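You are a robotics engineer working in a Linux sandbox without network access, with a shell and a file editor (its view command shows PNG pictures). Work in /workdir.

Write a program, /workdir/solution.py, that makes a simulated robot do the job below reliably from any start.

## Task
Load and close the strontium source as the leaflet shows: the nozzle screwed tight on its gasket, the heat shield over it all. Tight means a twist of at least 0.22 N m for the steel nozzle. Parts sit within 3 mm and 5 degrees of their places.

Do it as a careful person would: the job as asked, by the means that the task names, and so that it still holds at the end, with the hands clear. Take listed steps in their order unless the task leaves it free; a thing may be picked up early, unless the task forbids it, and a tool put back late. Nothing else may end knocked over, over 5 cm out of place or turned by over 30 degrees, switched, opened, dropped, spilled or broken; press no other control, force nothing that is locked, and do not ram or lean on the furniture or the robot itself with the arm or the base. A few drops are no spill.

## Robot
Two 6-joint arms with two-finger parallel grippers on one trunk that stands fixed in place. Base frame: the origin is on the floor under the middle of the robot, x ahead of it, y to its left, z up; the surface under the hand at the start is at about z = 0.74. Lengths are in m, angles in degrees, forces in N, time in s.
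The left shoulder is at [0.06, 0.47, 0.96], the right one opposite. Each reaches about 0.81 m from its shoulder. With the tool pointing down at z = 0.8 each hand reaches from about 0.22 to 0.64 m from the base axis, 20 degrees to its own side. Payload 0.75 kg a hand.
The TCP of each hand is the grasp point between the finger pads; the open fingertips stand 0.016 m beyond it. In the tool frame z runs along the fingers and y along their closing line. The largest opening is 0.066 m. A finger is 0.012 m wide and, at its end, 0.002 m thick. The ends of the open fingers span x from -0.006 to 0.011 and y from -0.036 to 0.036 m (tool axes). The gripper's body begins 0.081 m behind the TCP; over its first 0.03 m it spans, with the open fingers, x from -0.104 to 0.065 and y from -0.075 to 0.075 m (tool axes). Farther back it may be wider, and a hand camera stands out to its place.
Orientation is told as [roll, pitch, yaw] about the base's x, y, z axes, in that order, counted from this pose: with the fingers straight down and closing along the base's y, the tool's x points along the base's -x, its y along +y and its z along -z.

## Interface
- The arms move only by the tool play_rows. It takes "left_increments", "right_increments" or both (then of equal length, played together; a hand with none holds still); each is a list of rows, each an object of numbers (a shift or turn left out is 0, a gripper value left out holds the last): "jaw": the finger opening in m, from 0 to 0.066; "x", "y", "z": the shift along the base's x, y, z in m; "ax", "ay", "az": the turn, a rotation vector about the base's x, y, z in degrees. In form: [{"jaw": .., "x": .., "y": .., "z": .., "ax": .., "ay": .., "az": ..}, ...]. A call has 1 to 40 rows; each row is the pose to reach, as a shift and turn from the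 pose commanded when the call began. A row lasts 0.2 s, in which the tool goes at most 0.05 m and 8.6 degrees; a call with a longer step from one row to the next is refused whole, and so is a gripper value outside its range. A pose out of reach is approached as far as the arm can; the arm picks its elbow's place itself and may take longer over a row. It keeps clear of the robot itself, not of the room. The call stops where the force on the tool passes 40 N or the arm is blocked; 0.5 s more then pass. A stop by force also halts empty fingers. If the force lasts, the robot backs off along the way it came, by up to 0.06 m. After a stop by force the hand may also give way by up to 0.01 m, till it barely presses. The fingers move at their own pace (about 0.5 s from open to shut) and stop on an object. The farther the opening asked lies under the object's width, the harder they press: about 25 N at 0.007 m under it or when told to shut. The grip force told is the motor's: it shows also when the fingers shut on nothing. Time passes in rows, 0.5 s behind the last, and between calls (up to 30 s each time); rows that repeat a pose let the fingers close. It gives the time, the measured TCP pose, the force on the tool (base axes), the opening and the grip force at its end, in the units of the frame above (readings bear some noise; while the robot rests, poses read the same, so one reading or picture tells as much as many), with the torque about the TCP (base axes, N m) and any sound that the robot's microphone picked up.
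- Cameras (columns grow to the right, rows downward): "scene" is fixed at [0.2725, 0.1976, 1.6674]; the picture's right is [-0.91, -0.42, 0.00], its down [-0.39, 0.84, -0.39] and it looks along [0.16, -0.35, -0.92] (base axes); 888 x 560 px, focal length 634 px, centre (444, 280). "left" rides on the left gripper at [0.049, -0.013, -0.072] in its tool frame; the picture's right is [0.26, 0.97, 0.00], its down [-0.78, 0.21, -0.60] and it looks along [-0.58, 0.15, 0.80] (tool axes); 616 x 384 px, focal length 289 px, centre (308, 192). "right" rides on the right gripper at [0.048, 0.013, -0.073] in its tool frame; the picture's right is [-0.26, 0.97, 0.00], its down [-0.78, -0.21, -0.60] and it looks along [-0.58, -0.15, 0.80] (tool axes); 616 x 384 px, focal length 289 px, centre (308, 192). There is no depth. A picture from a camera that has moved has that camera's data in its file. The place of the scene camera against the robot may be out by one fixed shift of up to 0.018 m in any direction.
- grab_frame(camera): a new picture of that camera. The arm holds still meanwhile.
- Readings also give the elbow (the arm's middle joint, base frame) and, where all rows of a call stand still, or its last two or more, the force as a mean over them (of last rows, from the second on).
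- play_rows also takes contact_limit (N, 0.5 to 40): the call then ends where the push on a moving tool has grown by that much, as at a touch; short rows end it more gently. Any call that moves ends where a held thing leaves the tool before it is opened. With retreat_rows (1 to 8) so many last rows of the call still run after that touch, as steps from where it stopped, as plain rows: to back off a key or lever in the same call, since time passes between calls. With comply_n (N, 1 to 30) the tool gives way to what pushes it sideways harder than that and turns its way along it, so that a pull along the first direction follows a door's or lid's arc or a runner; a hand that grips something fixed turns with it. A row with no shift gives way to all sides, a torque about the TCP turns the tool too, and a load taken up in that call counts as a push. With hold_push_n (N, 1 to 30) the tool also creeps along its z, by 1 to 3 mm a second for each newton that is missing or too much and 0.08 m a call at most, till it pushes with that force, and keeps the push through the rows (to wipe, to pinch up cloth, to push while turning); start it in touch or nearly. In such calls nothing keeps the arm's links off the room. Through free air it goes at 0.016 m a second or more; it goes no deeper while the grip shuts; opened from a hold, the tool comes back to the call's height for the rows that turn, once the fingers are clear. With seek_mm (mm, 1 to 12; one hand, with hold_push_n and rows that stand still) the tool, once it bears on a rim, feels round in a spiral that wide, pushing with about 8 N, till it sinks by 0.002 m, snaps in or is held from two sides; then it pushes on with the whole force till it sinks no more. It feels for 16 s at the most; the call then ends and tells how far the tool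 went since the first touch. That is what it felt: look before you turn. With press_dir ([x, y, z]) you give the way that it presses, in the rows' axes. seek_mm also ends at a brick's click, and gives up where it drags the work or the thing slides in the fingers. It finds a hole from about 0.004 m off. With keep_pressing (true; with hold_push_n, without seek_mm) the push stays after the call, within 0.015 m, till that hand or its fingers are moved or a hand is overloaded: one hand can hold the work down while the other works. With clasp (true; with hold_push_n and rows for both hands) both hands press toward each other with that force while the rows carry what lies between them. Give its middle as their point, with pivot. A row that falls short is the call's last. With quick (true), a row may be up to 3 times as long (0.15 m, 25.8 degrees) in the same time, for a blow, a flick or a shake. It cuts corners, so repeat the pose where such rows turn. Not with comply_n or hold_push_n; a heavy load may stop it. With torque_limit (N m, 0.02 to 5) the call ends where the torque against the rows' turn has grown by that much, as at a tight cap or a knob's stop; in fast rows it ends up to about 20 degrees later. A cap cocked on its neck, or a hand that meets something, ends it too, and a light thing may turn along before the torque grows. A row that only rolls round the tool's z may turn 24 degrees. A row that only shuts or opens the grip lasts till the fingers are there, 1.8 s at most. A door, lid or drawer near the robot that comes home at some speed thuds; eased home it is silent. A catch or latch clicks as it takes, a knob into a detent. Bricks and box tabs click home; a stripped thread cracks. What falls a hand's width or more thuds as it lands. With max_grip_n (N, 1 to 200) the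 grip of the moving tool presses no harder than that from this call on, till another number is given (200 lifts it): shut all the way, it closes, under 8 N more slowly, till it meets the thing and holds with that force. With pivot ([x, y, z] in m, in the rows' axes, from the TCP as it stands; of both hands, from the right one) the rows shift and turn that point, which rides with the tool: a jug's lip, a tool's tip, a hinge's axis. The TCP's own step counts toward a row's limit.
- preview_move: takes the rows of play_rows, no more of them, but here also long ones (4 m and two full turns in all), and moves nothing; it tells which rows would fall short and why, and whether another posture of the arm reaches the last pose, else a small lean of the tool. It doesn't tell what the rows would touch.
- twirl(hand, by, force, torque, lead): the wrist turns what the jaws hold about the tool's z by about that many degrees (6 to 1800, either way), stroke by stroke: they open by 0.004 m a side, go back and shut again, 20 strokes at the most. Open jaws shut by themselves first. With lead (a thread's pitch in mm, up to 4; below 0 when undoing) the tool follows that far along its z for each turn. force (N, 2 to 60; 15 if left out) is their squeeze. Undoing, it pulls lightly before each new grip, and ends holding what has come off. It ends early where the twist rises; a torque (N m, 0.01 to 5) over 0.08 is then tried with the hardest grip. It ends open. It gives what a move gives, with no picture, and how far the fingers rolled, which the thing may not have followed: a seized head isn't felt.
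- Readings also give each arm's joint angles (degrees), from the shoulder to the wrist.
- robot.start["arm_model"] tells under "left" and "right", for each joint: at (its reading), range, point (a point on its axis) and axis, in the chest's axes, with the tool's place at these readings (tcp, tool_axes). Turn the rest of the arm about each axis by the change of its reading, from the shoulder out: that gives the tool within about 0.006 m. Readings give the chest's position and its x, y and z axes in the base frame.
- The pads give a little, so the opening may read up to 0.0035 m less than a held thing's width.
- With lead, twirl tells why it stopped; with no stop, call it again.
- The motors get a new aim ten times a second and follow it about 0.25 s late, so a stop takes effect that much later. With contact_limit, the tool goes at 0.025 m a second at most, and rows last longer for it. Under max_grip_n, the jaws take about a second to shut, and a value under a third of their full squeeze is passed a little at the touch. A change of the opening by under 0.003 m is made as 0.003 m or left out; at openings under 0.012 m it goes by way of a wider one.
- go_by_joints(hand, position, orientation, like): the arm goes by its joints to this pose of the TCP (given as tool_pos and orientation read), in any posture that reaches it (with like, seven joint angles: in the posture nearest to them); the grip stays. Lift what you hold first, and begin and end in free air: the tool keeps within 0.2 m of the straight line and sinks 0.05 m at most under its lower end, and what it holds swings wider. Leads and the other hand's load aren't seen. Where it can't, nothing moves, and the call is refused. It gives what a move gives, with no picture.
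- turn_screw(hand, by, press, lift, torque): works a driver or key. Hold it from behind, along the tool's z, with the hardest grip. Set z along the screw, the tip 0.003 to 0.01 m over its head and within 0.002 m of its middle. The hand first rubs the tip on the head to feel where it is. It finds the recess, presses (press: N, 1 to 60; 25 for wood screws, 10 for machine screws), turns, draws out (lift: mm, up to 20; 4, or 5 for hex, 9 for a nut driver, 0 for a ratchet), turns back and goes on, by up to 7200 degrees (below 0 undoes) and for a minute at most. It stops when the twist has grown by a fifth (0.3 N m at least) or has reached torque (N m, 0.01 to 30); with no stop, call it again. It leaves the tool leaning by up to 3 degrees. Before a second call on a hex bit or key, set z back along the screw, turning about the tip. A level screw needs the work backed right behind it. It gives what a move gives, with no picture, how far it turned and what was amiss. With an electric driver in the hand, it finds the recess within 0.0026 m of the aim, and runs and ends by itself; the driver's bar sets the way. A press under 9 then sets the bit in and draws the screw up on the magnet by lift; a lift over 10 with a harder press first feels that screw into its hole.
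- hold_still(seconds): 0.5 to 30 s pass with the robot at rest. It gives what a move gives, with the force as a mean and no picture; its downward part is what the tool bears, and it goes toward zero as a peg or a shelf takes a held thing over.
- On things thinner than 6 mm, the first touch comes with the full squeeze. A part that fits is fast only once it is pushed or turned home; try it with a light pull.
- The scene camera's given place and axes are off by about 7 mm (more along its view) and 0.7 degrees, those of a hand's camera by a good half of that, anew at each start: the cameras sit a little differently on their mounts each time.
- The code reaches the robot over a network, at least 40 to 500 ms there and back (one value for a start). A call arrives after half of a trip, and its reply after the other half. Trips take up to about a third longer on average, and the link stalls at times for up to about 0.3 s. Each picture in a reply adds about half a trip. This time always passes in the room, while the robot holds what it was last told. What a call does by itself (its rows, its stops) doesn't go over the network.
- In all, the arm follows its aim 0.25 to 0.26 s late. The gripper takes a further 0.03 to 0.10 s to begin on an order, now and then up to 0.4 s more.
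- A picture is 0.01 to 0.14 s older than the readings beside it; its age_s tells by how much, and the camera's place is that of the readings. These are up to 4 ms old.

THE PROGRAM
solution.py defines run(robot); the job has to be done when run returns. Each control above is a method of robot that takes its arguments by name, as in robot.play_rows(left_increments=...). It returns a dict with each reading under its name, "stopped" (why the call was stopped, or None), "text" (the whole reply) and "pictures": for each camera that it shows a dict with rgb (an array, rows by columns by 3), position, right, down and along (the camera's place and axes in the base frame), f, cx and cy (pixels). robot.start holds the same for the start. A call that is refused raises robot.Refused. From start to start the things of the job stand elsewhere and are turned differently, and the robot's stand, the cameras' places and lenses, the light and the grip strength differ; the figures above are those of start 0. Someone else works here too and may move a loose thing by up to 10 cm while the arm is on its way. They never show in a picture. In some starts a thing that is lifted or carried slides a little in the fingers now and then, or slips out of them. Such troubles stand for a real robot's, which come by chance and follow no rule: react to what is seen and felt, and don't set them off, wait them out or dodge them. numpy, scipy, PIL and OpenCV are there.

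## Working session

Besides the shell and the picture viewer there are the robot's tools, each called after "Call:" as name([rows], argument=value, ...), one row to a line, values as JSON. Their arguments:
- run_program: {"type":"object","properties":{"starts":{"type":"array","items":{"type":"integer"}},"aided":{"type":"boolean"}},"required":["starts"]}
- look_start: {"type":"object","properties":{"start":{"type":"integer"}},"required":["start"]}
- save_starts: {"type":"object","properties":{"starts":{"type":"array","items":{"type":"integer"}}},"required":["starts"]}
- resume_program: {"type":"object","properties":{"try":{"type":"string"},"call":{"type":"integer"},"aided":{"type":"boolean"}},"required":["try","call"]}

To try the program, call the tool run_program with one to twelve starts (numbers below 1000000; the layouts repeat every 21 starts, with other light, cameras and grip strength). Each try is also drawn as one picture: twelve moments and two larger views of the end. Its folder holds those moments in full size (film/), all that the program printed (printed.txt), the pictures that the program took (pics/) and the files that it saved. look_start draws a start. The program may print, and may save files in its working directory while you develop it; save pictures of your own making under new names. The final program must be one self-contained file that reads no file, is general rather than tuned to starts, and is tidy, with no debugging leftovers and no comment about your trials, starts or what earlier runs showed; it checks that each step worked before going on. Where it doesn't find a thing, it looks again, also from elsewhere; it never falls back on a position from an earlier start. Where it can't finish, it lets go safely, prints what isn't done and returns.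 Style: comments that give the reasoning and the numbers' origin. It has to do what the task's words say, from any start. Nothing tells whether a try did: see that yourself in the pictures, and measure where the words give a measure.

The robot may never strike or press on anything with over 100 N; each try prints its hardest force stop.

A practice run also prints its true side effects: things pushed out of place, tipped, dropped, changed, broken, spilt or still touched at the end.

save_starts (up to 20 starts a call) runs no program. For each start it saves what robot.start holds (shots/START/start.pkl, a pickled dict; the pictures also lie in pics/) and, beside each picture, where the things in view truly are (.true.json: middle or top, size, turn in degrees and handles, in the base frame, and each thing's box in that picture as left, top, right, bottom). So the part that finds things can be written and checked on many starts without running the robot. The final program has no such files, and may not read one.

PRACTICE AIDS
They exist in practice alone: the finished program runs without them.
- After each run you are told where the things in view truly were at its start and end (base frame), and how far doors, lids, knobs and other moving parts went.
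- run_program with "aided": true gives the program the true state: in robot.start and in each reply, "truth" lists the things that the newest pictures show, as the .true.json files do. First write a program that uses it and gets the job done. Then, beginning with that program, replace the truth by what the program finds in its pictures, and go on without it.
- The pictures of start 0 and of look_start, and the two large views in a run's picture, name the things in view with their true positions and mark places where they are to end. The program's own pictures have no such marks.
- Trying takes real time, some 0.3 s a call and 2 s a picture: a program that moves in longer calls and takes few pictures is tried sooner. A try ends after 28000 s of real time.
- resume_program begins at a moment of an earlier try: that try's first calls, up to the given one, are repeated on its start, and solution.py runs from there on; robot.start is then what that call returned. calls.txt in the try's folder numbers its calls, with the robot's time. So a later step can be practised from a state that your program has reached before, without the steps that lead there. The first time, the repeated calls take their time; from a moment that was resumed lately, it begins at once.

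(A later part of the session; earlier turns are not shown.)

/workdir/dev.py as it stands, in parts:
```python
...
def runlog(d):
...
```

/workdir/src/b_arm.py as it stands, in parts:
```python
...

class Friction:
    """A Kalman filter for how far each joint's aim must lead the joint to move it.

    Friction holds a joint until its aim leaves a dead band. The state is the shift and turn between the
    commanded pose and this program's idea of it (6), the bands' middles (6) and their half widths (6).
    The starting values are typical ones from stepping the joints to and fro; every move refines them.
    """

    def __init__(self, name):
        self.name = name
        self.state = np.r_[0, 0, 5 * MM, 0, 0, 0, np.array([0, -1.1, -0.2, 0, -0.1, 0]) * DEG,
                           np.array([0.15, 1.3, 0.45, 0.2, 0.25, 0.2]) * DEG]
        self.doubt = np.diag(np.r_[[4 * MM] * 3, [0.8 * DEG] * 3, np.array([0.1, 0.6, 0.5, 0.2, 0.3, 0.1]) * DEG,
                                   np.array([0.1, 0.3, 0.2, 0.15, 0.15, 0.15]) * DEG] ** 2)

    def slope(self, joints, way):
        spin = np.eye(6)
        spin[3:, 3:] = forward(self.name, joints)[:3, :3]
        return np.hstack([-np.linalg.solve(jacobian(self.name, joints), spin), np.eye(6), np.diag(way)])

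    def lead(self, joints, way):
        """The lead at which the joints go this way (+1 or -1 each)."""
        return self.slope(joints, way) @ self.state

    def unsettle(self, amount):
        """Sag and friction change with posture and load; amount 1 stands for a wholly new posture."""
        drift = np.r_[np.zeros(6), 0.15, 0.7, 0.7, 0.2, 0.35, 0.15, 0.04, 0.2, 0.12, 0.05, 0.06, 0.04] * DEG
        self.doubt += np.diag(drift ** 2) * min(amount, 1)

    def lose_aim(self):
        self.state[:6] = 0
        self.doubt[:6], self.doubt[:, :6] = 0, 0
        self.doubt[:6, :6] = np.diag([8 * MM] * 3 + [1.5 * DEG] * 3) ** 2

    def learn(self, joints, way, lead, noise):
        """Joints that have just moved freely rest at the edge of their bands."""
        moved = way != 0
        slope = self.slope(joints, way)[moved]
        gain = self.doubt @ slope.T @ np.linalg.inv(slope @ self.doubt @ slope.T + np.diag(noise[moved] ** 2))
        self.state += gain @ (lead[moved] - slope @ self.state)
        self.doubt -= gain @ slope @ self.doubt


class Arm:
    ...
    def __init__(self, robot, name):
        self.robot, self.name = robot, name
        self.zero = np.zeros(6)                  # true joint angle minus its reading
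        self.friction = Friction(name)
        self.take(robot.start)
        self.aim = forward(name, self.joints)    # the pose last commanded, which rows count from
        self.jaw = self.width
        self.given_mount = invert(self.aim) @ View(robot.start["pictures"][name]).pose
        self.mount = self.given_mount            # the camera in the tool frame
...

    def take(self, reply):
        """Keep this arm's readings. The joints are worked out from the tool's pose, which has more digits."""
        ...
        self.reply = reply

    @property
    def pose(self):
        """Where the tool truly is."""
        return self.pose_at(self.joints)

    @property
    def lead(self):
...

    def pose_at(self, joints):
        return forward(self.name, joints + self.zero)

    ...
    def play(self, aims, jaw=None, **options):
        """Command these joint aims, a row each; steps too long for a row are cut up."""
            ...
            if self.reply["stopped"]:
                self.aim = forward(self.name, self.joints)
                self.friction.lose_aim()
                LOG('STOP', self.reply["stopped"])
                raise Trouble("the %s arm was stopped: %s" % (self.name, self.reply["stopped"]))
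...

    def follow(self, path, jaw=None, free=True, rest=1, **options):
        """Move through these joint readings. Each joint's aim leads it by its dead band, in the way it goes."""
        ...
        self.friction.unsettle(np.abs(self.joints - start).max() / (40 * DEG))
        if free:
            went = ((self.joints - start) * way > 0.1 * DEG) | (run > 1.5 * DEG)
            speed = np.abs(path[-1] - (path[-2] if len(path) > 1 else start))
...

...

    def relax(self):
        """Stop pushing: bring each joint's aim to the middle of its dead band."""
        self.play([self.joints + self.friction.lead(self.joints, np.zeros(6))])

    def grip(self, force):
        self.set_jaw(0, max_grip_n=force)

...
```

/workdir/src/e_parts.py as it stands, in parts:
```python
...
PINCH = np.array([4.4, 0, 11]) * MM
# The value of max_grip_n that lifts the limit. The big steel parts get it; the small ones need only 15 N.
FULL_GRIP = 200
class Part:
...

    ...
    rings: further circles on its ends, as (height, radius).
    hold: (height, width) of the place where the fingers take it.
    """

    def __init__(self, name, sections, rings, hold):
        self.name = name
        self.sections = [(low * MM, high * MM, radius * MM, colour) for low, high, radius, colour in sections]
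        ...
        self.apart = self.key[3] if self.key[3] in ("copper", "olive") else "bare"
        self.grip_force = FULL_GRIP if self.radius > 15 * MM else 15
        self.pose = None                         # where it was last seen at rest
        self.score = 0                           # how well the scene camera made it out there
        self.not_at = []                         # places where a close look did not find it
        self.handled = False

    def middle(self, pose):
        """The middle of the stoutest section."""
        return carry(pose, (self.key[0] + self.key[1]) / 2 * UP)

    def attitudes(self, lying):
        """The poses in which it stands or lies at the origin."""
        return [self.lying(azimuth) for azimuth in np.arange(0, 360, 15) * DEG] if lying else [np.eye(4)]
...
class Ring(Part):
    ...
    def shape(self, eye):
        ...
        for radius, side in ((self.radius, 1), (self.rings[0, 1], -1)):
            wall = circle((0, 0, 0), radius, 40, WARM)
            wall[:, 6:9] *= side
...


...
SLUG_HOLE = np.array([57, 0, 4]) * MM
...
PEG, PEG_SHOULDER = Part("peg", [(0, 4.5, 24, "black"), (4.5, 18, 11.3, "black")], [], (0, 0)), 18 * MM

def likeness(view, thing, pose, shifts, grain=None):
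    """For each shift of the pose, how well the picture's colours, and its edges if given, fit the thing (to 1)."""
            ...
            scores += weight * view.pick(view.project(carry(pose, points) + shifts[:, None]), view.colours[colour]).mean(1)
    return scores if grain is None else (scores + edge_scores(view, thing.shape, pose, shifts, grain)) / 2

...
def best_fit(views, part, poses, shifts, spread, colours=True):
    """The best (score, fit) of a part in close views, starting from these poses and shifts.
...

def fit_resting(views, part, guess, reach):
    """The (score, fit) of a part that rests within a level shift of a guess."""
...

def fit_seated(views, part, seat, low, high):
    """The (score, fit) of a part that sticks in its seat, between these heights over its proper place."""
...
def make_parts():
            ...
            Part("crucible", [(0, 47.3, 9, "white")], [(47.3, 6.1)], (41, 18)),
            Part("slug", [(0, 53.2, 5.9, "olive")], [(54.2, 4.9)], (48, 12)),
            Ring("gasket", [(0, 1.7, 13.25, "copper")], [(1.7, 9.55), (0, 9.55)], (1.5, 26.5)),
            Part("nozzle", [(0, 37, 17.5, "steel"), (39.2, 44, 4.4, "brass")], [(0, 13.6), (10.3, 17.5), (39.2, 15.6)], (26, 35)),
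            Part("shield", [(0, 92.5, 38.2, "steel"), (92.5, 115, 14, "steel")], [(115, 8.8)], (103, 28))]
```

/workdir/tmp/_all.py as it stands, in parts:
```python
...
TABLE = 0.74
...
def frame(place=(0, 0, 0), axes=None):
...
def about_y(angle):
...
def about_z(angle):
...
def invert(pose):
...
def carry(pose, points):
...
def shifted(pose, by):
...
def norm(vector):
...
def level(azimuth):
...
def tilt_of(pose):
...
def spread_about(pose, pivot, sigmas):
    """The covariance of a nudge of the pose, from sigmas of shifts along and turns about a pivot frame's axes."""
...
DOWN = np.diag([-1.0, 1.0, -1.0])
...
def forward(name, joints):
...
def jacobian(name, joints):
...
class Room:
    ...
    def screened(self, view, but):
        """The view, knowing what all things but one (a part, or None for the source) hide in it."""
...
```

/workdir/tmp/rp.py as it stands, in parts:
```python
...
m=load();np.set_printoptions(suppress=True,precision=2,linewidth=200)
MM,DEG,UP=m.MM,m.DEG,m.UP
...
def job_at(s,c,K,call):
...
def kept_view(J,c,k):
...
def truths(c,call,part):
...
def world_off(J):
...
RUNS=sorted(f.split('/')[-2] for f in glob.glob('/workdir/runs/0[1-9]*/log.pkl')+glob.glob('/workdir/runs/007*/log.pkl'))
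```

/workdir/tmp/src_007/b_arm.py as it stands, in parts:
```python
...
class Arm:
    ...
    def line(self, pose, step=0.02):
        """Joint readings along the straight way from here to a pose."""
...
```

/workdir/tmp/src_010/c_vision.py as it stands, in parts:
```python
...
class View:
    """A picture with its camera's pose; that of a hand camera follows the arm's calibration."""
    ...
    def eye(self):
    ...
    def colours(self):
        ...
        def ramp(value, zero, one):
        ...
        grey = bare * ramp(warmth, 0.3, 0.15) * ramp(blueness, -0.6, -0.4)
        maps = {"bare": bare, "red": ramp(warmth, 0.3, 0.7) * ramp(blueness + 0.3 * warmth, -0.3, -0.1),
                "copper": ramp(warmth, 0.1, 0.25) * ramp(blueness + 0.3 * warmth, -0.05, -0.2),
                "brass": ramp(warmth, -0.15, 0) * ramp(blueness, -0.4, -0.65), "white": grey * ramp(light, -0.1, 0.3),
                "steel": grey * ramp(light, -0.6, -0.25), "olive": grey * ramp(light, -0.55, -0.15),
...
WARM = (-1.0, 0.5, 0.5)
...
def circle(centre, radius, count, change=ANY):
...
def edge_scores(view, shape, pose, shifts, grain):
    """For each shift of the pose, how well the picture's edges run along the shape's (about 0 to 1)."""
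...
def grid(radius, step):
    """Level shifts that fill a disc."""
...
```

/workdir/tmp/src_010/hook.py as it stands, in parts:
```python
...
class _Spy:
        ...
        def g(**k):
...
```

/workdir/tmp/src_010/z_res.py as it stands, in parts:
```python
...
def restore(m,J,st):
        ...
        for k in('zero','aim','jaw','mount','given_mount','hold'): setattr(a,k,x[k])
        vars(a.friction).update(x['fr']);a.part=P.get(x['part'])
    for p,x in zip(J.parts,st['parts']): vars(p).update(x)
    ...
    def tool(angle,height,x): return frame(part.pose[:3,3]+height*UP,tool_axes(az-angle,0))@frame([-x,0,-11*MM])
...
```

```bash
cd /workdir && cp -r src tmp/src_012 && cat > tmp/ed.py <<'E'
def sub(f, a, b, n=1):
    p='/workdir/src/'+f; s=open(p).read()
    assert s.count(a)>=1, ('missing', a[:60])
    assert n!=1 or s.count(a)==1, ('many', a[:60])
    open(p,'w').write(s.replace(a,b))
def between(f, a, z, b):
    p='/workdir/src/'+f; s=open(p).read()
    i=s.index(a); j=s.index(z,i)
    open(p,'w').write(s[:i]+b+s[j:])
E
cd tmp && python3 - <<'E'
from ed import *
between('b_arm.py','class Friction:','    def learn(','''class Friction:
    """A Kalman filter for how far each joint's aim must lead the joint to move it.

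    Friction holds a joint until its aim leaves a dead band, and the arm's weight shifts that band. The state
    is the shift for each metre of lever (6), the bands' middles without it (6) and their half widths (6).
    The starting values are typical ones from stepping the joints to and fro; every move refines them.
    """

    def __init__(self, name):
        self.name = name
        self.state = np.r_[0, 3.5, 0.8, 1, 1, 0, np.zeros(6), 0.15, 0.7, 0.45, 0.15, 0.25, 0.15] * DEG
        self.doubt = np.diag((np.r_[0, 1.5, 1.5, 2, 2, 0, 0.1, 0.5, 0.4, 0.2, 0.2, 0.1, 0.1, 0.4, 0.2, 0.15, 0.15, 0.15] * DEG) ** 2)

    def slope(self, joints, way):
        return np.hstack([np.diag(jacobian(self.name, joints)[2]), np.eye(6), np.diag(way)])

    def lead(self, joints, way):
        """The lead at which the joints go this way (+1 or -1 each), or with 0 the middle of the band."""
        return self.slope(joints, way) @ self.state

    def unsettle(self, amount):
        """Sag and friction change with posture and load; amount 1 stands for a wholly new posture."""
        drift = np.r_[np.zeros(6), 0.1, 0.4, 0.3, 0.1, 0.15, 0.1, 0.04, 0.2, 0.12, 0.05, 0.06, 0.04] * DEG
        self.doubt += np.diag(drift ** 2) * min(amount, 1)

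''')
sub('b_arm.py','''        self.aim = forward(name, self.joints)    # the pose last commanded, which rows count from
''','''        self.aim = forward(name, self.at_ease)   # the pose last commanded, which rows count from
        self.adrift = True                       # whether that pose is only a guess, as at the start and after a stop
''')
sub('b_arm.py','invert(self.aim) @ View(','invert(self.pose) @ View(')
sub('b_arm.py','''    def pose_at(self, joints):''','''    @property
    def at_ease(self):
        """The joints' aims at which the arm stays where it is and pushes on nothing."""
        return self.joints + self.friction.lead(self.joints, np.zeros(6))

    def pose_at(self, joints):''')
sub('b_arm.py','''                self.aim = forward(self.name, self.joints)
                self.friction.lose_aim()
''','''                self.aim, self.adrift = forward(self.name, self.at_ease), True
''')
sub('b_arm.py','''    def follow(self, path''','''    def pin_aim(self):
        """In free air, command the guessed pose outright. A degree's error in it would upset a stretched elbow."""
        orientation = Rotation.from_matrix(self.aim[:3, :3] @ DOWN).as_euler("xyz", degrees=True)
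        with suppress(self.robot.Refused):
            self.take(self.robot.go_by_joints(hand=self.name, position=self.aim[:3, 3].tolist(), orientation=orientation.tolist(),
                                              like=list(self.reply[self.name + "_joint angles"])))
            self.adrift = bool(self.reply["stopped"])

    def follow(self, path''')
sub('b_arm.py','''        if free:
''','''        if free and not self.adrift:
''')
between('b_arm.py','    def relax(self):','    def grip(','''    def relax(self):
        self.play([self.at_ease])

''')
# vision
sub('c_vision.py','''                "copper": ramp(warmth, 0.1, 0.25) * ramp(blueness + 0.3 * warmth, -0.05, -0.2),
''','''                "copper": np.maximum(ramp(warmth, 0.1, 0.25) * ramp(blueness + 0.3 * warmth, -0.05, -0.2), glare),
''')
sub('c_vision.py','''        maps = {"bare"''','''        glare = ramp(self.rgb[..., 0], 225, 245)     # polished copper that mirrors a lamp shows white
        maps = {"bare"''')
sub('e_parts.py','wall = circle((0, 0, 0), radius, 40, WARM)','wall = circle((0, 0, 0), radius, 40)')
sub('e_parts.py','''    return scores if grain is None else (scores + edge_scores(view, thing.shape, pose, shifts, grain)) / 2''',
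'''    return scores if grain is None else (np.maximum(scores, FLOOR) + edge_scores(view, thing.shape, pose, shifts, grain)) / 2''')
sub('e_parts.py','def likeness(','FLOOR = 0\n\n\ndef likeness(')
between('e_parts.py','def fit_resting(','def fit_seated(','''def fit_resting(views, part, place, reach):
    """The (score, fit) of a part whose middle lies within a level shift of a place, in any way that it may rest."""
    poses = [shifted(pose, [*(place - part.middle(pose))[:2], TABLE + height])
             for height, lying in part.rests for pose in part.attitudes(lying)]

    def spread(pose):
        swing = 8 * DEG if tilt_of(pose) > 45 * DEG else 0.1 * DEG
        return spread_about(pose, frame(part.middle(pose)), [5 * MM, 5 * MM, 1.2 * MM, 0.3 * DEG, 0.3 * DEG, swing])

    pixel = norm(place - views[-1].eye) / views[-1].focal
    return best_fit(views, part, poses, grid(reach, (3 if len(poses) < 5 else 5) * pixel), spread)


def fit_held(views, part, tool, hold, swing):
    """The (score, fit) of a part in the fingers: it may slide along their faces and swing about their closing line."""
    pinch = tool @ frame(PINCH)
    poses = [pinch @ frame(axes=about_y(angle)) @ frame(-PINCH) @ hold for angle in np.arange(-swing, swing + DEG, 3 * DEG)]
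    shifts = grid(10 * MM, 1.2 * MM)[:, [0, 2, 1]] @ tool[:3, :3].T
    sigmas = [4 * MM, 0.8 * MM, 4 * MM, 2 * DEG, 6 * DEG, 2 * DEG]
    return best_fit(views, part, poses, shifts, lambda pose: spread_about(pose, pinch, sigmas), colours=False)


''')
sub('e_parts.py','''    hold: (height, width) of the place where the fingers take it.
    """

    def __init__(self, name, sections, rings, hold):''','''    hold: (height, width) of the place where the fingers take it.
    rest: how it is laid out for the job, as (height over the mat, whether it lies).
    """

    def __init__(self, name, sections, rings, hold, rest=(0, False)):''')
sub('e_parts.py','''        self.grip_force = FULL_GRIP if self.radius > 15 * MM else 15
''','''        self.grip_force = FULL_GRIP if self.radius > 12 * MM else 15
        self.rests = {rest}                      # all the ways in which it may be resting
''')
sub('e_parts.py','''        self.handled = False

''','''        self.handled = False

    def handle(self):
        """Once the fingers have been at it, it may also stand or lie on the mat."""
        self.handled, self.not_at = True, []
        self.rests |= {(0, False), (0, self.length > self.radius)}

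''')
sub('e_parts.py','# The value of max_grip_n that lifts the limit. The big steel parts get it; the small ones need only 15 N.',
 '# The value of max_grip_n that lifts the limit. Nozzle, shield and gasket get it; the slim parts need only 15 N.')
sub('e_parts.py','[(54.2, 4.9)], (48, 12))','[(54.2, 4.9)], (48, 12), (SLUG_HOLE[2], False))')
sub('e_parts.py','(0, 9.55)], (1.5, 26.5))','(0, 9.55)], (1.5, 26.5), (PEG_SHOULDER, False))')
sub('e_parts.py','''[(0, 13.6), (10.3, 17.5), (39.2, 15.6)], (26, 35))''','''[(0, 13.6), (10.3, 17.5), (39.2, 15.6)],
                 (26, 35), (0, True))''')
E
cat > b_sight.py <<'E'
from rp import *
rng=np.random.default_rng(1);res={};half=int(sys.argv[1]);m.FLOOR=float(sys.argv[2])
for d in RUNS[half::2]:
    s,c,K=runlog(d)
    if not any(k['tag']=='state' for k in K): continue
    seen=[]
    for k in K:
        if k['tag']!='sight' or (len(sys.argv)>3 and k['extra'][0].split()[-1] not in sys.argv[3:]): continue
        if any(np.abs(k['joints']-j).max()<3*DEG for j in seen): continue
        seen.append(k['joints'])
        J=job_at(s,c,K,k['call']);p=J.P[k['extra'][0]];T=truths(c,k['call'],p);off=world_off(J);P=k['extra'][1]
        t=min(T,key=lambda t:m.norm(np.array(t['centre'])-off-P[:3,3]),default=None)
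        if t is None or m.norm(np.array(t['centre'])-off-m.carry(P,p.length/2*UP))>.04: continue
        C=np.array(t['centre'])-off
        G=m.frame(C-p.length/2*UP) if t['tilt']<45 else m.frame(C,m.about_z(t['yaw']*DEG+np.pi)@m.about_y(np.pi/2))@m.frame(-UP*p.length/2)
        if p.handled or (p.name=='gasket' and C[2]<.75): p.handle()
        for q in J.parts:
            if q not in J.seated: q.pose=None
        v=J.room.screened(kept_view(J,c,k),p);t0=time.time()
        sc,f=m.fit_resting([v],p,p.middle(G)+np.r_[rng.uniform(-.014,.014,2),0],.03);t0=time.time()-t0
        e=m.norm(m.carry(f.pose,p.length/2*UP)-C)/MM;a=np.arccos(np.clip(f.pose[:3,2]@G[:3,2],-1,1))/DEG;bad=e>6 or a>10
        away=p.middle(G)+m.level(rng.uniform(0,7))*(.045+2*p.radius)
        res.setdefault(p.name.split()[-1],[]).append((bad,e,a,sc,m.fit_resting([v],p,away,.03)[0],t0))
        if bad: print('BAD',d,k['call'],p.name,'%.1f %.0f score %.2f'%(e,a,sc))
for k,r in res.items():
    r=np.array(r,float);g=r[r[:,0]==0];print(k,len(r),'bad',int(r[:,0].sum()),'err %.2f max %.1f ang %.1f'%(g[:,1].mean(),g[:,1].max(),g[:,2].max()),'scores',np.sort(g[:,3])[:4],'neg',np.sort(r[:,4])[-3:],'%.1fs'%r[:,5].mean())
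E
grep -n "def load" -A12 ../dev.py; sed -i "s/vars(a.friction).update(x\['fr'\]);/a.adrift=x.get('adrift',True);'adrift' in x and vars(a.friction).update(x['fr']);/" rp.py; cat ../src/z_res.py; cat ../mkres.py
(python3 b_sight.py 0 0 > s0.txt 2>&1 &  python3 b_sight.py 1 0 > s1.txt 2>&1; wait); cat s0.txt s1.txt
```

```text
2:def load(extra=()):
3-    m=types.ModuleType('sol');src=''.join(open(f).read() for f in sorted(glob.glob('/workdir/src/[a-y]_*.py')))
4-    open('/workdir/tmp/_all.py','w').write(src)
5-    m.LOG=lambda *a:None;m.KEEP=m.LOG;m.SNAP=m.LOG;m.TRUE=m.LOG
6-    exec(compile(src,'/workdir/tmp/_all.py','exec'),m.__dict__);return m
7-import cv2,numpy as np
8-def runlog(d):
9-    start,calls,keep=pickle.load(open(f'/workdir/runs/{d}/log.pkl','rb'))
10-    return start,calls,keep
11-def picture(calls,n):
12-    p=dict(next(iter(calls[n-1][2]['pictures'].values())));p['rgb']=cv2.imdecode(p['rgb'],1);return p
13-def sheet(ims,cols,path='/workdir/tmp/a.png'):
14-    ims=list(ims)


import pickle,base64,zlib,types
_S=pickle.loads(zlib.decompress(base64.b64decode(b'eJzNewdYE0v3PgiCIjZExY7loqIivamzKGIQEAsW9CoYIBAiNYTeezFSQy+CIAIqAiqi4izNjopir4hKsVAt2P+b7ARR4cp3f9//eb7IA5uZMzOnvO85uzHHTzheSluA9/LmzGOLOrHsHRxoFhxDtjCL5sbiGJcPERBgWdvSNKXl5eTFbGiWLFOWvb2NqYO9k6b03/JySsqqCgu5c2oqSty/GupqyjtIOXumNc2ORWVZ29vxRNW48yo8YSThyrR2Ypla2jPNif3/XtRXROEnEZY909EZycgT53D/KPJ2UuHLWVuw6DwlVVXJEUtrOysak787sSM5zLC3tmNJU+2sbGhcC1SU5Qj9FdXkeNrLL5RWVZbTQJfq6nKqC6UJCb6+NBsze1eeLQpqirzzlRQICQU5BQ11jR1iTGsr+m/u0SDVVVSSV+FKyitrqPIlf3bQImS5Mm9fvsxvLuJ5m6es8s8y/flIBbmqV7Kvl8ih391Ejv/iJyUNri+UUPwI36hxg0Xqo67BVZqQ6NW6j6MUeVLKChoaXPMVVQjrzek0J5Y04SLrXmzIy8sroJ0JDKnKK/ClqG684/9WIKcIOWUSQQtJQ3nv+ZPcQbSHPG90xw4OAWQCvhyKAHqxR/4EYs4OzjwKdlvGL331+kAKdnTVwx3mYZYUrD3pfGOAVhmNPeZXLJMrmix5LwrWQG7buz9/RZ/A8Vbgv63ATiZzXyk09tjfoE4uyShb/yp4ehkF53g8pRRKelKwfP6SPqjnULCiFzuXh6sZoI36hpTTewya7BtX3ila+uK1xOsKRWuJAXnBN4WitU6Dt7TPyGYZ0gotfb65fahBuuacWK7B4kBC2ZsaxmPM1tRTsG654hrFS8Y09qifKYKcv63NfEbEcAp+xV9kzqPFUyhYx+X5JhlThhOO+Y0opGN6XXiPtI2C1SvxXr1LfnP/yV8ke9fS2BK/0+gX/yO39waCxh7Rh1B9AiDxO6n6REDid2qRIdCuRSEQ/wVNFK1Nr8mpXgO0Nm9FF9q5vFj0KtMnBpCv+f0nOdiLi9Mo2FupOFY5w5eIwc/0I+Unqza+mqq96Me5WNvJ2fvSXLlI+0FErixPvIMvpfnLOhrPb/zRXrmfpnvP+HEYkqPR2MOpTFtTW3sLmg2HW5CEueDiXQ2hshBcxZY5ZN8RI+C69Vdwrls6711V1Pb+4Kr3CQVuKJNwPI1vSQWtAUmiC56GFdv469f7/YPevFGt3rMstfrsMMC+WmjU1O+fZAktHbgY6fV3IQon9liSB0AKnseNps8nWv/TP2n4p+lzAtdPTD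RuJPiqeGnLgZAqCnY15ebCpRlvyOkb3NQYUEDBqg85ipfEv6RgVxLfL2A03yKnb6/g0ZeClWQPNZKZSKy+IvmsvH5bCJpW6MmMXtRATPeoHdunlEbB8E2py0Qv6BNGClPdrHsx9Tsq8I6+Wra2Pi0Kz5xLwRrPYZISQ8v/hKmfbfzn1XhjFbcAbCDknn+gfY14QMFydhZYVPWoD7AaR3whpwOQ5Xg4bUF9NXUcUT2+y+m2HJhO2CjiZGNtQTInnHzR2EIscweU+oh8N3kv7FN30ngInk8QgZck+7IO72XdhqHlgtl2iymY3/fEOSyjKFINo3xZ+U2K1N7TKRjSh7QRyfaOUvBeLZ0JVnAzCJdo9IVkRiLTJEVrxB0e3/pmpA4Un2Iuqta/Jli2DVFS+yBvhEaX+9/mF13tV2bhP5jFxevIKbT+p3+G1R+m4UFVj9HRiUQWbr5leW15F0EmXqkTIqevB3fYW6+0ouA3IC9LE9MH2tNLFo1C1HF8bH14RQ1RFwl0VZ7ZT0wHh8Y9SnyPpgl8EpQipm23fzp0r4WCnc/8OHzXSTZhntaApML6kgp/vmtdUZfnUQrWks0Nc85/RKo/rMZaCLqPggT1nxNmVF9sp+AJwrwi9NtqRB8EYARXbhAcXYiLhNPce7E+cKWv7sMmuj7pja16bzvu6hDe4LloAQUr7RDZU3bqPI2+5lf+4Ey7xD1rnyyhYN7euK7v5VjyROYdJ6kv63R/VC3+0eS0N5nW+lPI2Zk9zMHanOXMJNjKLVZDncxpdjTe5bDeQsueYOds6+AuZ2puz6TJ2TrbsKypTCbVncMWN2XSzO3tnFhMZ3MWJ47DHsqT5LBF7SxIkTiOvkAwR1vQjBPK2cCZpy+oLxTMoXuyh1qw3B1o3CVDLNU54WHkrBBbcCnH0NBQ7zvx4v3SF2BxzMK1pYYdmrrNYsl5jPfnyTU83U+mKuTAF4xDTPOTAN2D7s09je7b96xQYvXDO/5OqziPMdGrk9bfn/Ia58ebt1rYwt7V7h8WE+et3ZP4Ep9ZxKTHvHmIHwRb/i7Gb+Lk0VQbezurf1h9PNf9/HzNG9harXHU6vpqTCKw4lKWThu5WtCSQ9EK2sAr9ewh5m7EO88KnmbEO3finSOZDohjrGimTsQd2elmm93a8f5sIaaVWT+nDiP+CYVy6EHsIc4Kfd3q1a9bK6LYLrHRHrGR7nFR7nExHvGxXglx3okcH06MJyfaIy7ag3sR68WJ5f5OiPMhZuO44568cc844neMF/ETH8sdiedecHfgXhMXsd7EJvExnglxXokc7ySODyFGjHNHYrwSeQclxnP3jOfJE6u4g7yfJI5vUrxvcrwvsYqnEleYuE6O9+P+JPgSP4QA14vO9A0/43XgYCwRXBM0cm09tqgkvf3Aucv4gtAJ965+6BwsilYJuY2YU4fd5YLpfRtGVdwkL5sfiA8KRfN82Cd3DW/FPFS5+LmIy0Vn9ig0NWKDQ1H9GrMxxhqN2C23VhmFYTV4ROTzrhk3WnlH07MoWsxRfTHkpNUXQ3SBXzBU/iaGziyaSd8/MH4OEdioLQ2vOBxcmObOCaWH+5hFh1iXF8fVnE5PZVul7LZOjth1rjytoiz58rnczrbaJ49Op8cx6y/mtzyB3e219+6VFpZEuvtuZSfYtb+59LThTEVlmnfg3xEcmz0pjtGZrlFZrlHJzD1J9qkHvGP3uURlsuL2u8Xud4/OcY/JcY3Jdk0t9I/NdY/Mdo474B6b6xFzwDM2zz32gHtyoR+nwDPxkHfKYb+EAp+Eg76EQNIh35RC/6RDPsR48iEf4m3iIYQN2cFiI4AbVJF67MwzyWkXXxzBKgmalnZ3DBIbeef01cKX1+G2Z7+VeHa1YfoXRJelborCBoWN14tPzx09ohX7u76cezjWtfya5a3mwWJDc7aeZ+DiRmz2g48+jPIaLE/lyhLD6/8SG6WhC4aIrz71J2yEpjiExO8KjKP7x1kHJlj7cSwDEujBybtCUmxCkuyDEncFJTGCE3cFEj8J1qFpdsEJu8JTHIOTbYOTbUKT7IOTbEISd4Uk2wYm7SIGQ9PtwzMcw1LsQ1NtI9IdgpJtwoiRdAfih1gbkmoTlmEfkeEUlGJHLgni7mzrH2/tF08nBoNT7MJSuKsCExghyXbBSbbBibbBSXbEzmHENSGfZMsdTyZ+2/vFWQckMnjYcHbmPakRD268W1XeGw8a074fX4sE83Jq31JFD+svo8pfmZzo2xkuj314UtfVmWiKxcLal8ML3fE8u41RC2IC8L/W2PXU1vrj+i8fDtvxKZVMHkJUa9t+ThXWFw7hMIYJCgiEa/u93sO8q1LWjh8/P5PVebkCx8WOfROWjMIvUeYssl58DTO5XUypvFeBs+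KU3+Yda8fc3haIDhXOxNbMKM7fOakB2xb38VCNWQiWJlp3te1FJrbP0HaO+Od23PHDgrqDczsxgX98IR4IMaiufT41GGFl7UKzIx57ne36I8dP+lfWfh2+S7sOOzJ02dpHDS145TX/x6OsG3H5JMr1cMN8TPLrqpXju9swE7upBuPEL2Hiiyd7OXlWYzuXT3o9/2YY3po6rdElcSP+CJPcJz/iGb5Ucect+olWrELlpPk08xJ8UPoPHZSqFoGzLqwLq8OEpmVmj61rwe9ZqkbvdGjEfWfeuW+y5gCW5eUo0tXahqUpJcQWH76EiXlZSjwMq8ZsJvqNzbgZhKss9VFmPdqOfaD0PJg67hnOfPf5W0hxK2YynzXxDTZIVYXp9jYWf9I04rqGFN20FQ+66zxWOW8G/r7BcOM932e4X/DE3HfdGZhlWuR2i46V+FHzUzLfv7dj2pdHWPtXrMQEKs6m2TPeg5PG93Pv+j7DdKoV3x9QXYOdCKPGWxH7OUycvc67MHdwoBhiySQ/87Cj2tI46KMP4laSRWXR+jFAIpivfvTnFd0SXzbQ8CU6yuccUs1xMPrW6ZvxodgK77C7i6sSsL+NO4etHhGJF/tMMYm5Q8Omf56c3aVpjRljXqFi26Lxbab1j06s9cZh1LxadrsnPq04SkpYhoWtiEl4kf3NAtNaETIqoMYJM1Y4wvSNC8OG2wRdGmYaggWe0jm4MnUXlpt0TFNhuQv28vS+zWVlVIQRC3tns/4wIqEvwff8CmkxAYE7aeKSR4yTweQJ+uWX06MBR1ZKbe4tV5A9LYo2fOY+6HBj+rex8gHw0iYXp11DM6Dl1SuHj83IBke1XqcyXuSCJ7hmzdf0PPjmhVHV4+I0oJGf2bhSKghGt3iPvr7WEog4Fyp2sQPglBOzNut35cD50U90tzxIgaUmBpa6tu7AIdNHuTgkFKZ9hQpZVda9ekwXa4oum7AHfJGRbLVPWAd8m6uuKDPSYdLkW3JlRSZAxf35hIWxydDuHX25WmomoMmker6zygA1+woX/9UWDxOV8idd35wCvjUrDT0YHQLb2pbWt8gEgA636+pJw7bCNHfP5c+9M+FRm0ocE0yAdM1FYY4HdgKVtiz9jEpvKFCbQk0PsAJhyB9lSA/N0f4vz8/JAaozt8v6P7UHhtY7TqpeLYA1CudHXw/zhSt0GwvxlDCg1xO+vLMgGU58mXQmxfcY9ItyKzJQ8oTKO8cMpUwqBOPr5tSo7o2Eyyxuuk7OdIH2xqK4ycsk+GSx3Le7AQUwU9VqbXWPLhgju275tX0JYOWrvBWXT0VCflwCkD9apEk92BsmtcvOKwE6oueXNJQzoOfT1LOCGftBSMRMhbxdh2GQW4/b7OBiuP34sqNxwVlgc6RciYfDEZhZKnJqzfpskJ1+JUFoQhy0evq1oe1QENhqtOnrjKFFQOSQchyI2gcOrea0P9ngDsfbzu/yfJAACh6+vo67BMKdCB9jp5Bx4fujFumxX+i9XnTzcXBwkW9eQooemFO5rHaTmTPMEKAnqQzJAo1lm2xp1qfBS1nfUXY68WCftQAmm1sCh8jctSoNiAEmZWeWWLCjwLxwV6mIzUkglSp87OOsIsBWthS9qhsJP55/27Q7NwGGK3WERq3wB08RTtcjfNShuGQhfygjPUJcOr/6nXgDoqrkJzNkimBg3Yx2v/kF8PisKq1FrgeB0Y0hUs+nZEO/Ce0qC1b5gkyL+8Lfj78CD9+F7Dl+bxW4n1l6QKeoEPwdaDdLcUouOCAvqVBt7AhdGce0RD0CgHzz+oKuL1bQHPHFFuHUCOHDH8VlJ/KHP9KjydAnYLfwBZD715rSB3pHgMcVgy/048XwqPiL5mlN+aCsPqHGZ7IvDLrg567oFQMYKW/Nn4sUQyJP6U6efgx2qT5fWdJeCJXH3GheX+oM2GvG3U6wDYJhf90W+tTFAIWIt7aIL9oIp8EIH4koLm7IH5lIjw5Zt9erND+CMmdbN7pABnyMbykXVisEG+LKju6OL4Fh30TvV+aHgatH01VNl+yBG1dfmh3h+A50fBEumTnSBJz0uPWm82AgaJDVCZ/qkgurhs8O37YjBjSg/IEj3kohvhghnPLxUYDi4on8cQHpcVdMUkGqtROIClbfKlFJgLorJ7kXbS6Ddw/J614SzgbGp29FjldOAydCWfKzRpwEk0vCzp/61gQNTqe+LhH2h9umqkoMM0iAjzcvK4RKaaAT5bG9KH/sRLzdgfjyEOFUDuHjDIrLXeSPcUgPA7rx7ntqV8CrGZXM06cyYWa8XJJwQiBYZTo5RmeyPdSbfp92Y+ZhGLZx5u5hIRnQoGHPmoPrcViYfFu7NHE3bAj3Kl7b5AwByqfiLWQeW4TyRy7ibSbiyxyEU/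GbJD42orgoI390ID10YYzLqll3gBi+Y+SKpRkwOvcCM71SAaaVHN+blO8HPTaktim4HYGyAu8iK5o94bm3Z2eYVtdAex9vHYGsDFjUTOb1HJRPv18j85guyh+v/yJ5m4X4shLhVAvhow7F5S6H9MdtSOpRFCJavdG7A+Q66T5pavUAY5YFXt8Y4AW1JFpk9r9YD764yM7qWBsIDrUYZGyhhsE2y3TN9UeOASFUXz6hvL4U5VMHlMe2o/yBvSd5a4P4chLhdBvChx2Ki9YB0h/FSI+Q4fNjZkSVgrO3d2xaHOAHsk0VTlh+dgZS4y6OH23iAiWPbsvd8pEFmDOyH11lr+utc6movrihvL4F5VNNlMdOofzB5y2fLxDhdCXCRxmKizQg/XER6RHkbx4uN7QH7Mus+vRs01HgUNq0ODrRjLBf+vixSw4g5+OBe8bjnMEsVG8PoTrXiOrL14NkXs9E+RSgPMbPH3XfSN5OR3xxQDgNQ/iQHk3GJR/5IxPpEXl0kdAc4zYQbfV617c7prBMrGZ04M4EyCr7axPNJAocQnVfF9Vbfp2LRvUlDOX14yifTkB5LA/ljw2ItysRX4YhnLYgfExAcZmH/CGN9BjhutjsjEsVWO5/YXPsh0AIwdniqtBo4IjuP9RR3ZdA9XYKqnNdqL4wUF4PQ/mUn8dMUP4oQ7ytQXwpQDidgvBBQXEpRf6gID2uZ+wsUrxzFXgdn9UUZRQDw9B90NvL5P3HMlT3c1C9DUF1ThfVF2OU1ytQPq1FeawF5Q9LxNuXiC8pCKe5CB9eKC58f/D1eGu46/2i/FOA95DJFnagMlkcQ+6zJkOQuHfs9+ES3RDLV5daPNxo6Ivf9JD1vHxsHV7wyauieYsR9mlb06NTk3Zj7wSi8WlsWyz9q6agW0gW7+mRId7vrrznhME9tPoFBZXqJWKv8Ei5Xe2NsAELT2uhj72TidnXyH9pfvQYM34i13TvbAPWLvnc4MvSV1jAHcZjq7JUbJ5PWBJH+Dg+b1KF4FQjNm46rGzFt8wcLLd4//bonnZ8lmRc4UiF14N6jGCME+R+zJ8/gfsJhB5DcmCj+A8/HNWLx/a41eHX1AQNlj5uwUPvjhh+eWcj7jczxb8oKQ9z0dc1H/26DWOPKlrPiriE2wSJcAwDq3HppM5pz+9FYCczhETZsivxJccc9UuFnuEnlzZv6ipvxfzKKsbNLx/cYxpjyp/1lPjuaXt5XR3+IlhKx+Z8C37/fV6QYVgj/qRS/stOj1wsMj5k3PrONqxu/rLLRt8u4ptCw0esPVWNx01qwbPv7MGGjSfuBpnbsQXPst9bL3qGdx87G/kqvRXrqelJ0pwySD1n/VnPpjkSW7q7z+HUC28/aZf645vn+ik3e7TjAmndIiLJqdid9NnNEyp24N+OOPsUEw+TeXPPPXE08scFTIbLHS8fgu23OG2t5NmOfag9ufbCfgUs1yy4Grw9hzeIHLv1yD18cCiYL8j7RhdjgSD3YynyYzfGon6V7/MgWXA1Xq8jQgVrN6dOaPCai2MFM0UtVLyw20YPxlz7Go5L19eO89fZjV8wG6nx7LoT9s3ko8b1+4bYPMs9u0d1eWCMuvTt1gYBeJiHbMcUdVucOVHFU2OuAy780eT2msd+2M00bO9xNyOsakPzR4P6aIxav9nH+60fJr+QbSU4wRkry1As2HzJBbNQ2TM02NGSNEW5f61/eYoUpuWbv0jyB8bbx6hgk1zgjRjHM2ep+lC1WdaOmu0PjoSfXqyUagNTBDLrvz6PAGOaarENW/fAyme7nyzzSAAbHmR3SO2PhKESMQKRJYFQwcJk3pYvsbD0uKjv+G1MwNpxbd7i28uhikZ209QFHnCiTHfDKr0NQDAz/8gZly2AnnSzJJatA/JeLDCuybABm5Ee+/cnSTkluIDch4veP2dRgI6+/MOHln7Qbvz3vUIBS8GixTEajXXhcK9hTe2h+mhwNmfh+P2Ge2D55M8pYrsDwe7rxwLn7vIGMjdzMhxjQ0FmQuvRBCljeMFr5R69Z0tg6tsjasJLXEHYmKdHv6bOh+/d7r1eJzwGfLu+cdMjYTVYFEujN2117PVHDtLjWmlUVsnn3cBov/lxxxOGoGD8qQ+J4pFw7GdtL+mlDAjGrizgvGSChW0fzn09Rjw9K/iq1sJsmPbQ8aFemhnsjJoSUk7JBD1b5khcVPGCXgkzzy6dPxNGC8x5Ou4aA3pNCf3ik2YDHYq85wpKrQMcUY/sNdmbwKlmfOISNafeuPD9sRHpYfaJ9eCFKwccLUiIuEChw5ynhcKMwjCAu7SGuW6OhpXXZ7uqTEkEVeKOJ9tMEuDNO7JbA1vY8G7SreGf1u+G5UaCMxa5boBdnS15Nm0YDHgk7tVa4g+lPt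w8PFpTC5z6eDJx5EMmbPLzHk+1NASGOo0V276agyKEDw8Ul0PIH8eQHte67Wjn7meCtSvnjd+/ZRN0WDhKZWQ1A+bdevJyVoo9SGwK3mrLJJ5q1vbYDMkKBTKSs58LVEZDgcdn8pcHDoEfq3GRN8/0QEF5UfeBHCOwTnVPio82HeyMDb8wJcIHPo5Rl9uYuxzmdfpGXdOhgUyEU02EDwEUl3rkDzFtUo/1nEkp++Neg1Xi4Dl1aC40jNceMiQ9C8gbvI8fLRMLJSWzssSiImFDpYjitr2Z8EFoqJHwyVdAc838ZS+TtgDZmfkS+KwI6BbdUTk/UQdkzs7MXlfqCILqKt+vOrQcbPMP4jS4hPfyZR/CqRbCBz8uLOQPHaRHx5t1mM7ZGmD23lXnyPAceOfr88NvP8SA0urrchYaMWD415vDU6P3AXnzHC2RSg+o+2K7wPWUHNB2cbXJ57xoEE2tWpPfrgi/h+uwjly0hm8zP5+PXr0C4oZHV785Gg2rEG+vIb7IIZzWIHxkorisRv7g61G0vc3hVOpHcHxu0vkbaznwwUexSaOxBDgs/IH77IhC+Nbh1vhn4yNAS8Ra8cb2jfBjrWKPfvgHcOe54BD8IBMspV4Yh0/UBeZVr3TWSG4Boi+WWZZFB4OtKH/UIN7y+VKDcMrHx0wUl5fIHzlIj2ijl9MCPZuAyAQ3h4/qyeDCuboUl/OF0GJMg0mPFBssXFh1ZpXGZlAuqqTplp8MWtwDbXClBignLTzJ4z0d6k2Qed+43xXGWOuNXhHtDfh5bA/KH7mIt7cQX+wQTscifBxHcbmP/MHXY/sX3cmiyy4CE9+xIw3uRIOiTel2E10Y8Eb4+h7dbgCGO5UM3ZboDRa2j7/2eZQSjF4k4WXSCqGI+Wpn7QZteCgqa4LABzsoj/LpPJTHOlD+4PN2FuJLE8LpCIQPMRSXq8gfO5Eexphlp2pRPQBa6rTJtanw9gOvcikrfaB73+DJ1ammIGu2jcJuWhC8OS7h/WEFRzhu78tbQ5dUQ+OmDcdkk2PhOZTXBRLJfNqC8pjyBjJ/CJSTvOXzhY5wKuJI4kMVxaUO+UMD6bGyXr7rS1M7kN/JWNqlTeRfub1LqJIGYMYKtnKWkTko7t4za3qjA/i7y+iCXCwF5k47XE27UwAYqL4Uory+HeXT2yiPfUL5QwvxdjXiy22EUzmEj6soLq+RP7abkno0NMZ/FH6aD6JsbhYWOcrABJjvLrpWEQKJV7UqV2eCuy+11dXlJkPtYcFb/SXWADVU57JQfYlAeZ2fTxNQHpNE+YPP26+IL3ycDkP4sERxubuY9IcJ0sM46ZylskwPmHGkckNXijbYUNnqNNxgJVD/NE/CpXAjTNC7qX70gzmciertXVTnglB9WYjyui7Kp29RHutA+eMp4m0z4osNwmkhwocmiksg8oc20iPtQ5WzWnwDuG6ieW3pibkwIDOOdr9VDl6sToovk9EHn/aSdb8F1VsPVOdOo/pihvJ6I8qnQhFkHpuK8ocm4i0b8aUW4fQNwkckigsN+UPZlNTj7t1RmZbsKrB4ITXg8G0FqG9kuDP+tQmwRPcfk2+QdT8F1dv3qM5dRvWl7RqZ16WzyHxqgfKYLsofwoi3fL7M6SZxKv6KxIcWigszi/SHJtLj8/jxkeyqapBX9pdp4P1lMBPdBx1B9x/lqO6vQ/V2L6pzDFRfzqC8LozyaTbKY4Uof2xBvM1DfDFEOA1F+EhBcdFD/riE9GjofqsxwaiEfIpkLCHuFw2dud+vJJ4mf/x3pYO9U3//xfLTbT3/9vrXG+7tZ1IFkywfY7/ehvOvlmyMmCgpfGaAx4sOLPbomy3mQq2D+z+ioU7cLw9x6G5sESdzqg2VyYnjMFYTCmoPCwva5Wk89hHGCSG0Z4vY2bNMeV+ZZYvSqXYWNjQLThjv4dnhz08wA5mqun2e8zKLgU0146h/q5Qu/K+YynAldGG4c3+R9mm2/ZWkHPqQtI/hTYzt4DB8iT//Z7MuipudZtAGNkt1rdFuTbHSAc2K3PFEtpj2L83Sw7PP57W1/g+a5Ro0RmlHwL80S3w8Z7Hb3w3/g2alTRlT88D75b8za9YOQdHDF978D5q1bIfYrfF2/9Ksqj1HJ0YcfvT/wSzmjYIa8ODJgGZ97zz7dLHy7QHNKqQ89ZAsbP53Zj1OKVnt8eLp72aFO3O/mW3vzG3P+INhpX4PSnu+t2PmYrMm9STSehXlxwuNY3w5/vyf4qV4dapK2PDBxYstakOjWtrQ/viNC5lT7nvzxduxqSefd+l/uNq7udcT303DJ7Ri08hx/C8kx5/3M2j70D6v4L8SBcKxLKLgkF+EFbGiOu2i8RsZ+sZmJF3tjdrmehSbPhNyR7brX4oqw3kTFC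yJbHToK2HT/Dm/80YzuZT2L/cNncMyiuw27CtBfvmsBe1LYws72Thb9aP6dv/4cfaz7/x+xP1H5nmCXyqxn1WnYC1ma2505n/5VdW6BaX+b9/0sw9tqOrCq0fhYPfRvn273b3s7u/7jF+bI5psf3Kw+5zw+7Dje8C93/c5myTxzHzBscHuI7tAqjZozf3f93lZI+i94+rhwe6TcUtdU0zqwe/76Bs/VurWyR5wH5ozW4jGZPb/ZT/EFakxOzVOCdLisKKDRpqcd2587PshDNOoLOKWidCILW5pzXRiSdO5I0wOe6QT97vaFr3vh5kznc2tzWxoHEYLV8Ub3E9cidsvDw9iiObcf1vtaiF+W62qooqccj+NtYrKSqq8blhuY6SCnLyahvoAfbXqqGlWjdt/2X9fLa9nUoHXiamKZGxpVDtpvoi8nJJGb8coIanUf/dtb9ctKas86N5b+X57bxep83pIlRR7m28VFFS45hCbE+poqPEOUpBT+aX9lne2Os9sZRVFsq9UWaXf/ltlNTXUCqtO9ierq6gN2H5LOoh7vpLCQB24atw2WN6vRUpyvT2/PzlTXU5BjSfDNU5ZTnmgPt3e5lhFFX4r869dusrqKv9Zm66yItdzKgq9TbDK/D5dwix1wk+EYsr99ekqqqiT5iuqkx3N8gp866R5ZzhJU21s7F2lqdIsZ6adNNXM3pklzaLTpLn+nusk7SFtb0nspCBPwkNRhdfm/X9p9f25pXcwPb5agbt5XUv99vhe4zZrTGumYA3DFGRa3W5RsE6y6WrAHt9WfstoA5kaKFrT+F2mA/T49raj8ps18Wf8FaN/YR15xF1ut9e89z86TLEKspdmwKZgjN8LzK+6FDyH35Q6+KZg/uKBmoIrZqJu5Qot1EHZe5zW9m6yNQx/ze9aNdZCmvSQMr83BeN5X9bpTugQpWAP+RfdZPfYAE3Bj9njDZJMRSn48dvqIVv13lGwV7yODZGBm4J7fc6PWwVGNjQP2BSsNR1Z2XtRMbo3wr8ym1whvYVsh9OaXshr+aJUjOVG8F31wG3EP5px65ALf7Rx/9JGnHfza3epzr5/20as44Sa9lb7kQf9CBrl3i/O0dqIur21NsQhk39vI64LOv7wHCZJwW9wC+tngjydWdTnH2jfaOzF/2FuIDXcivSpsNdCSPlvtiP3ivMvfm5j+8/bkZ1DOXL/D7EPxd8=')))
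def restore(m,J,st):
    P={p.name:p for p in J.parts}
    for a,x in zip(J.arms,st['arms']):
        for k in('zero','aim','jaw','mount','given_mount','hold'): setattr(a,k,x[k])
        vars(a.friction).update(x['fr']);a.part=P.get(x['part'])
    for p,x in zip(J.parts,st['parts']): vars(p).update(x)
    J.room.source,J.room.leaflet,J.scene_error=st['source'],st['leaflet'],st['err']
    J.room.stands={P[k]:v for k,v in st['stands'].items()};J.seated=[P[k] for k in st['seated']]

def resumed(robot):
    J=Job(types.SimpleNamespace(start=_S[0]));J.robot=robot;restore(None,J,_S[1])
    for a in J.arms: a.robot=robot;a.take(_S[2])
    robot.start=_S[0]
    return J


def run(robot):
    J=resumed(robot);arm=J.arms[1];part=J.nozzle;room=J.room
    part.pose=frame([*room.source[:2,3],room.source[2,3]+8.4*MM])
    base=arm.pose@frame(axes=about_z(-120*DEG));az=bearing(-base[:3,0])
    def tool(angle,height,x): return frame(part.pose[:3,3]+height*UP,tool_axes(az-angle,0))@frame([-x,0,-11*MM])
    def yaw(): return [t['yaw'] for t in arm.reply.get('truth',[]) if t['name'].endswith('steel nozzle')]
    for height,x,a0,pre in((26,4.4,0,30),(26,4.4,15,0),(17,4.4,0,0),(17,4.4,10,0),(17,2,20,0)):
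        height*=MM;x*=MM;a=a0*DEG
        arm.move([tool(a+20*DEG,height+10*MM,x),tool(a-5*DEG,height+6*MM,x),tool(a,height,x)],.003,rest=2,jaw=.049)
        arm.grip(200)
        LOG('== grip',height,x,a0,arm.width,arm.squeeze,(gap(tool(a,height,x),arm.pose)/([MM]*3+[DEG]*3)).round(1),yaw())
        if pre:
            arm.follow([arm.joints_for(tool(a+k*5*DEG,height,x)) for k in range(1,pre//5+1)],free=False);a+=pre*DEG
        peak=0
        for k in range(34):
            a+=(1 if k<12 and pre else .5 if k<10 else 1)*DEG
            arm.follow([arm.joints_for(tool(a,height,x))],free=False)
            g=gap(tool(0,height,x),arm.pose);e=gap(tool(-g[5],height,x),arm.pose);tw=arm.torque@arm.pose[:3,2];peak=max(peak,tw)
            LOG(' cmd %.1f roll %.2f lead %.2f twist %.2f w %.1f sq %.1f'%(a/DEG,-g[5]/DEG,arm.lead[5]/DEG,tw,arm.width/MM,arm.squeeze),(e[:3]/MM).round(1),yaw(),[l for l in arm.reply['text'].split('\n') if 'sound' in l or 'crack' in l])
            if abs(tw)>.55: break
        arm.follow([arm.joints+np.r_[0,0,0,0,0,-.1*DEG]],free=False)
        arm.set_jaw(.049)
    arm.move([tool(0,24*MM,0)],.003,rest=2)
    r=robot.twirl(hand='right',by=60,force=20,torque=.35,lead=1.5);LOG(r['text'])
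"""mkres.py RUN CALL BODY: build solution.py that restores the job's state at that call and runs src/BODY.py"""
import sys,base64,zlib,os; sys.path.insert(0,'/workdir/tmp')
from rp import *
d,call,body=sys.argv[1],int(sys.argv[2]),sys.argv[3]
s,c,K=runlog(d);k=[k for k in K if k['tag']=='state' and k['call']<=call][-1];st=pickle.loads(k['extra'])
for n,kw,o in c[k['call']:call]:
    for a,name in zip(st['arms'],m.SIDE):
        rows=kw.get(name+'_increments')
        if n=='play_rows' and rows:
            r=rows[-1];a['aim']=m.nudged(a['aim'],np.r_[[r[x] for x in 'xyz'],np.array([r['a'+x] for x in 'xyz'])*DEG]);a['jaw']=rows[0].get('jaw',a['jaw'])
            if o['stopped']: a['aim']=m.frame(o[name+'_tool_pos'],m.Rotation.from_euler('xyz',o[name+'_orientation'],degrees=True).as_matrix()@m.DOWN)
s0={k:v for k,v in s.items() if k not in('truth','pictures')};s0['pictures']={n:{**p,'rgb':p['rgb'][:8,:8].copy()} for n,p in s['pictures'].items()}
last={k:v for k,v in next(o for _,_,o in c[call-1::-1] if 'left_width' in o).items() if k not in('truth','pictures')}
src=open('/workdir/tmp/rp.py').read();src=src[src.index('def restore'):src.index('def job_at')]
open('/workdir/src/z_res.py','w').write('\n\nimport pickle,base64,zlib,types\n_S=pickle.loads(zlib.decompress(base64.b64decode(%r)))\n'%base64.b64encode(zlib.compress(pickle.dumps((s0,st,last))))+src+'''
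def resumed(robot):
    J=Job(types.SimpleNamespace(start=_S[0]));J.robot=robot;restore(None,J,_S[1])
    for a in J.arms: a.robot=robot;a.take(_S[2])
    robot.start=_S[0]
    return J
'''+open(f'/workdir/src/{body}.py').read())
os.system('/workdir/build.sh z_res')
heater 32 bad 0 err 2.32 max 4.1 ang 0.3 scores [0.61 0.62 0.62 0.63] neg [0.17 0.22 0.72] 0.1s
crucible 12 bad 0 err 1.61 max 4.1 ang 0.2 scores [0.54 0.55 0.62 0.63] neg [0.18 0.34 0.36] 0.1s
slug 12 bad 0 err 1.51 max 2.7 ang 0.1 scores [0.47 0.49 0.49 0.51] neg [0.17 0.19 0.2 ] 0.1s
gasket 10 bad 0 err 2.46 max 3.6 ang 0.1 scores [0.71 0.72 0.76 0.77] neg [0.08 0.11 0.26] 0.1s
nozzle 4 bad 0 err 3.33 max 5.1 ang 3.2 scores [0.57 0.57 0.72 0.72] neg [0.08 0.15 0.22] 0.6s
shield 4 bad 0 err 3.57 max 5.5 ang 0.4 scores [0.47 0.5  0.68 0.69] neg [0.09 0.18 0.46] 0.1s
heater 32 bad 0 err 2.34 max 4.4 ang 0.3 scores [0.58 0.6  0.6  0.61] neg [0.23 0.66 0.71] 0.1s
crucible 12 bad 0 err 2.05 max 5.0 ang 0.2 scores [0.61 0.66 0.67 0.67] neg [0.2  0.21 0.24] 0.1s
slug 12 bad 0 err 1.62 max 3.1 ang 0.1 scores [0.51 0.52 0.53 0.55] neg [0.18 0.19 0.21] 0.1s
gasket 17 bad 0 err 2.93 max 5.4 ang 0.0 scores [0.67 0.69 0.72 0.74] neg [0.23 0.26 0.37] 0.1s
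nozzle 8 bad 0 err 2.58 max 4.2 ang 1.2 scores [0.53 0.6  0.61 0.61] neg [0.15 0.15 0.17] 0.6s
shield 4 bad 0 err 2.24 max 2.6 ang 0.2 scores [0.61 0.67 0.73 0.81] neg [0.09 0.11 0.12] 0.1s
```

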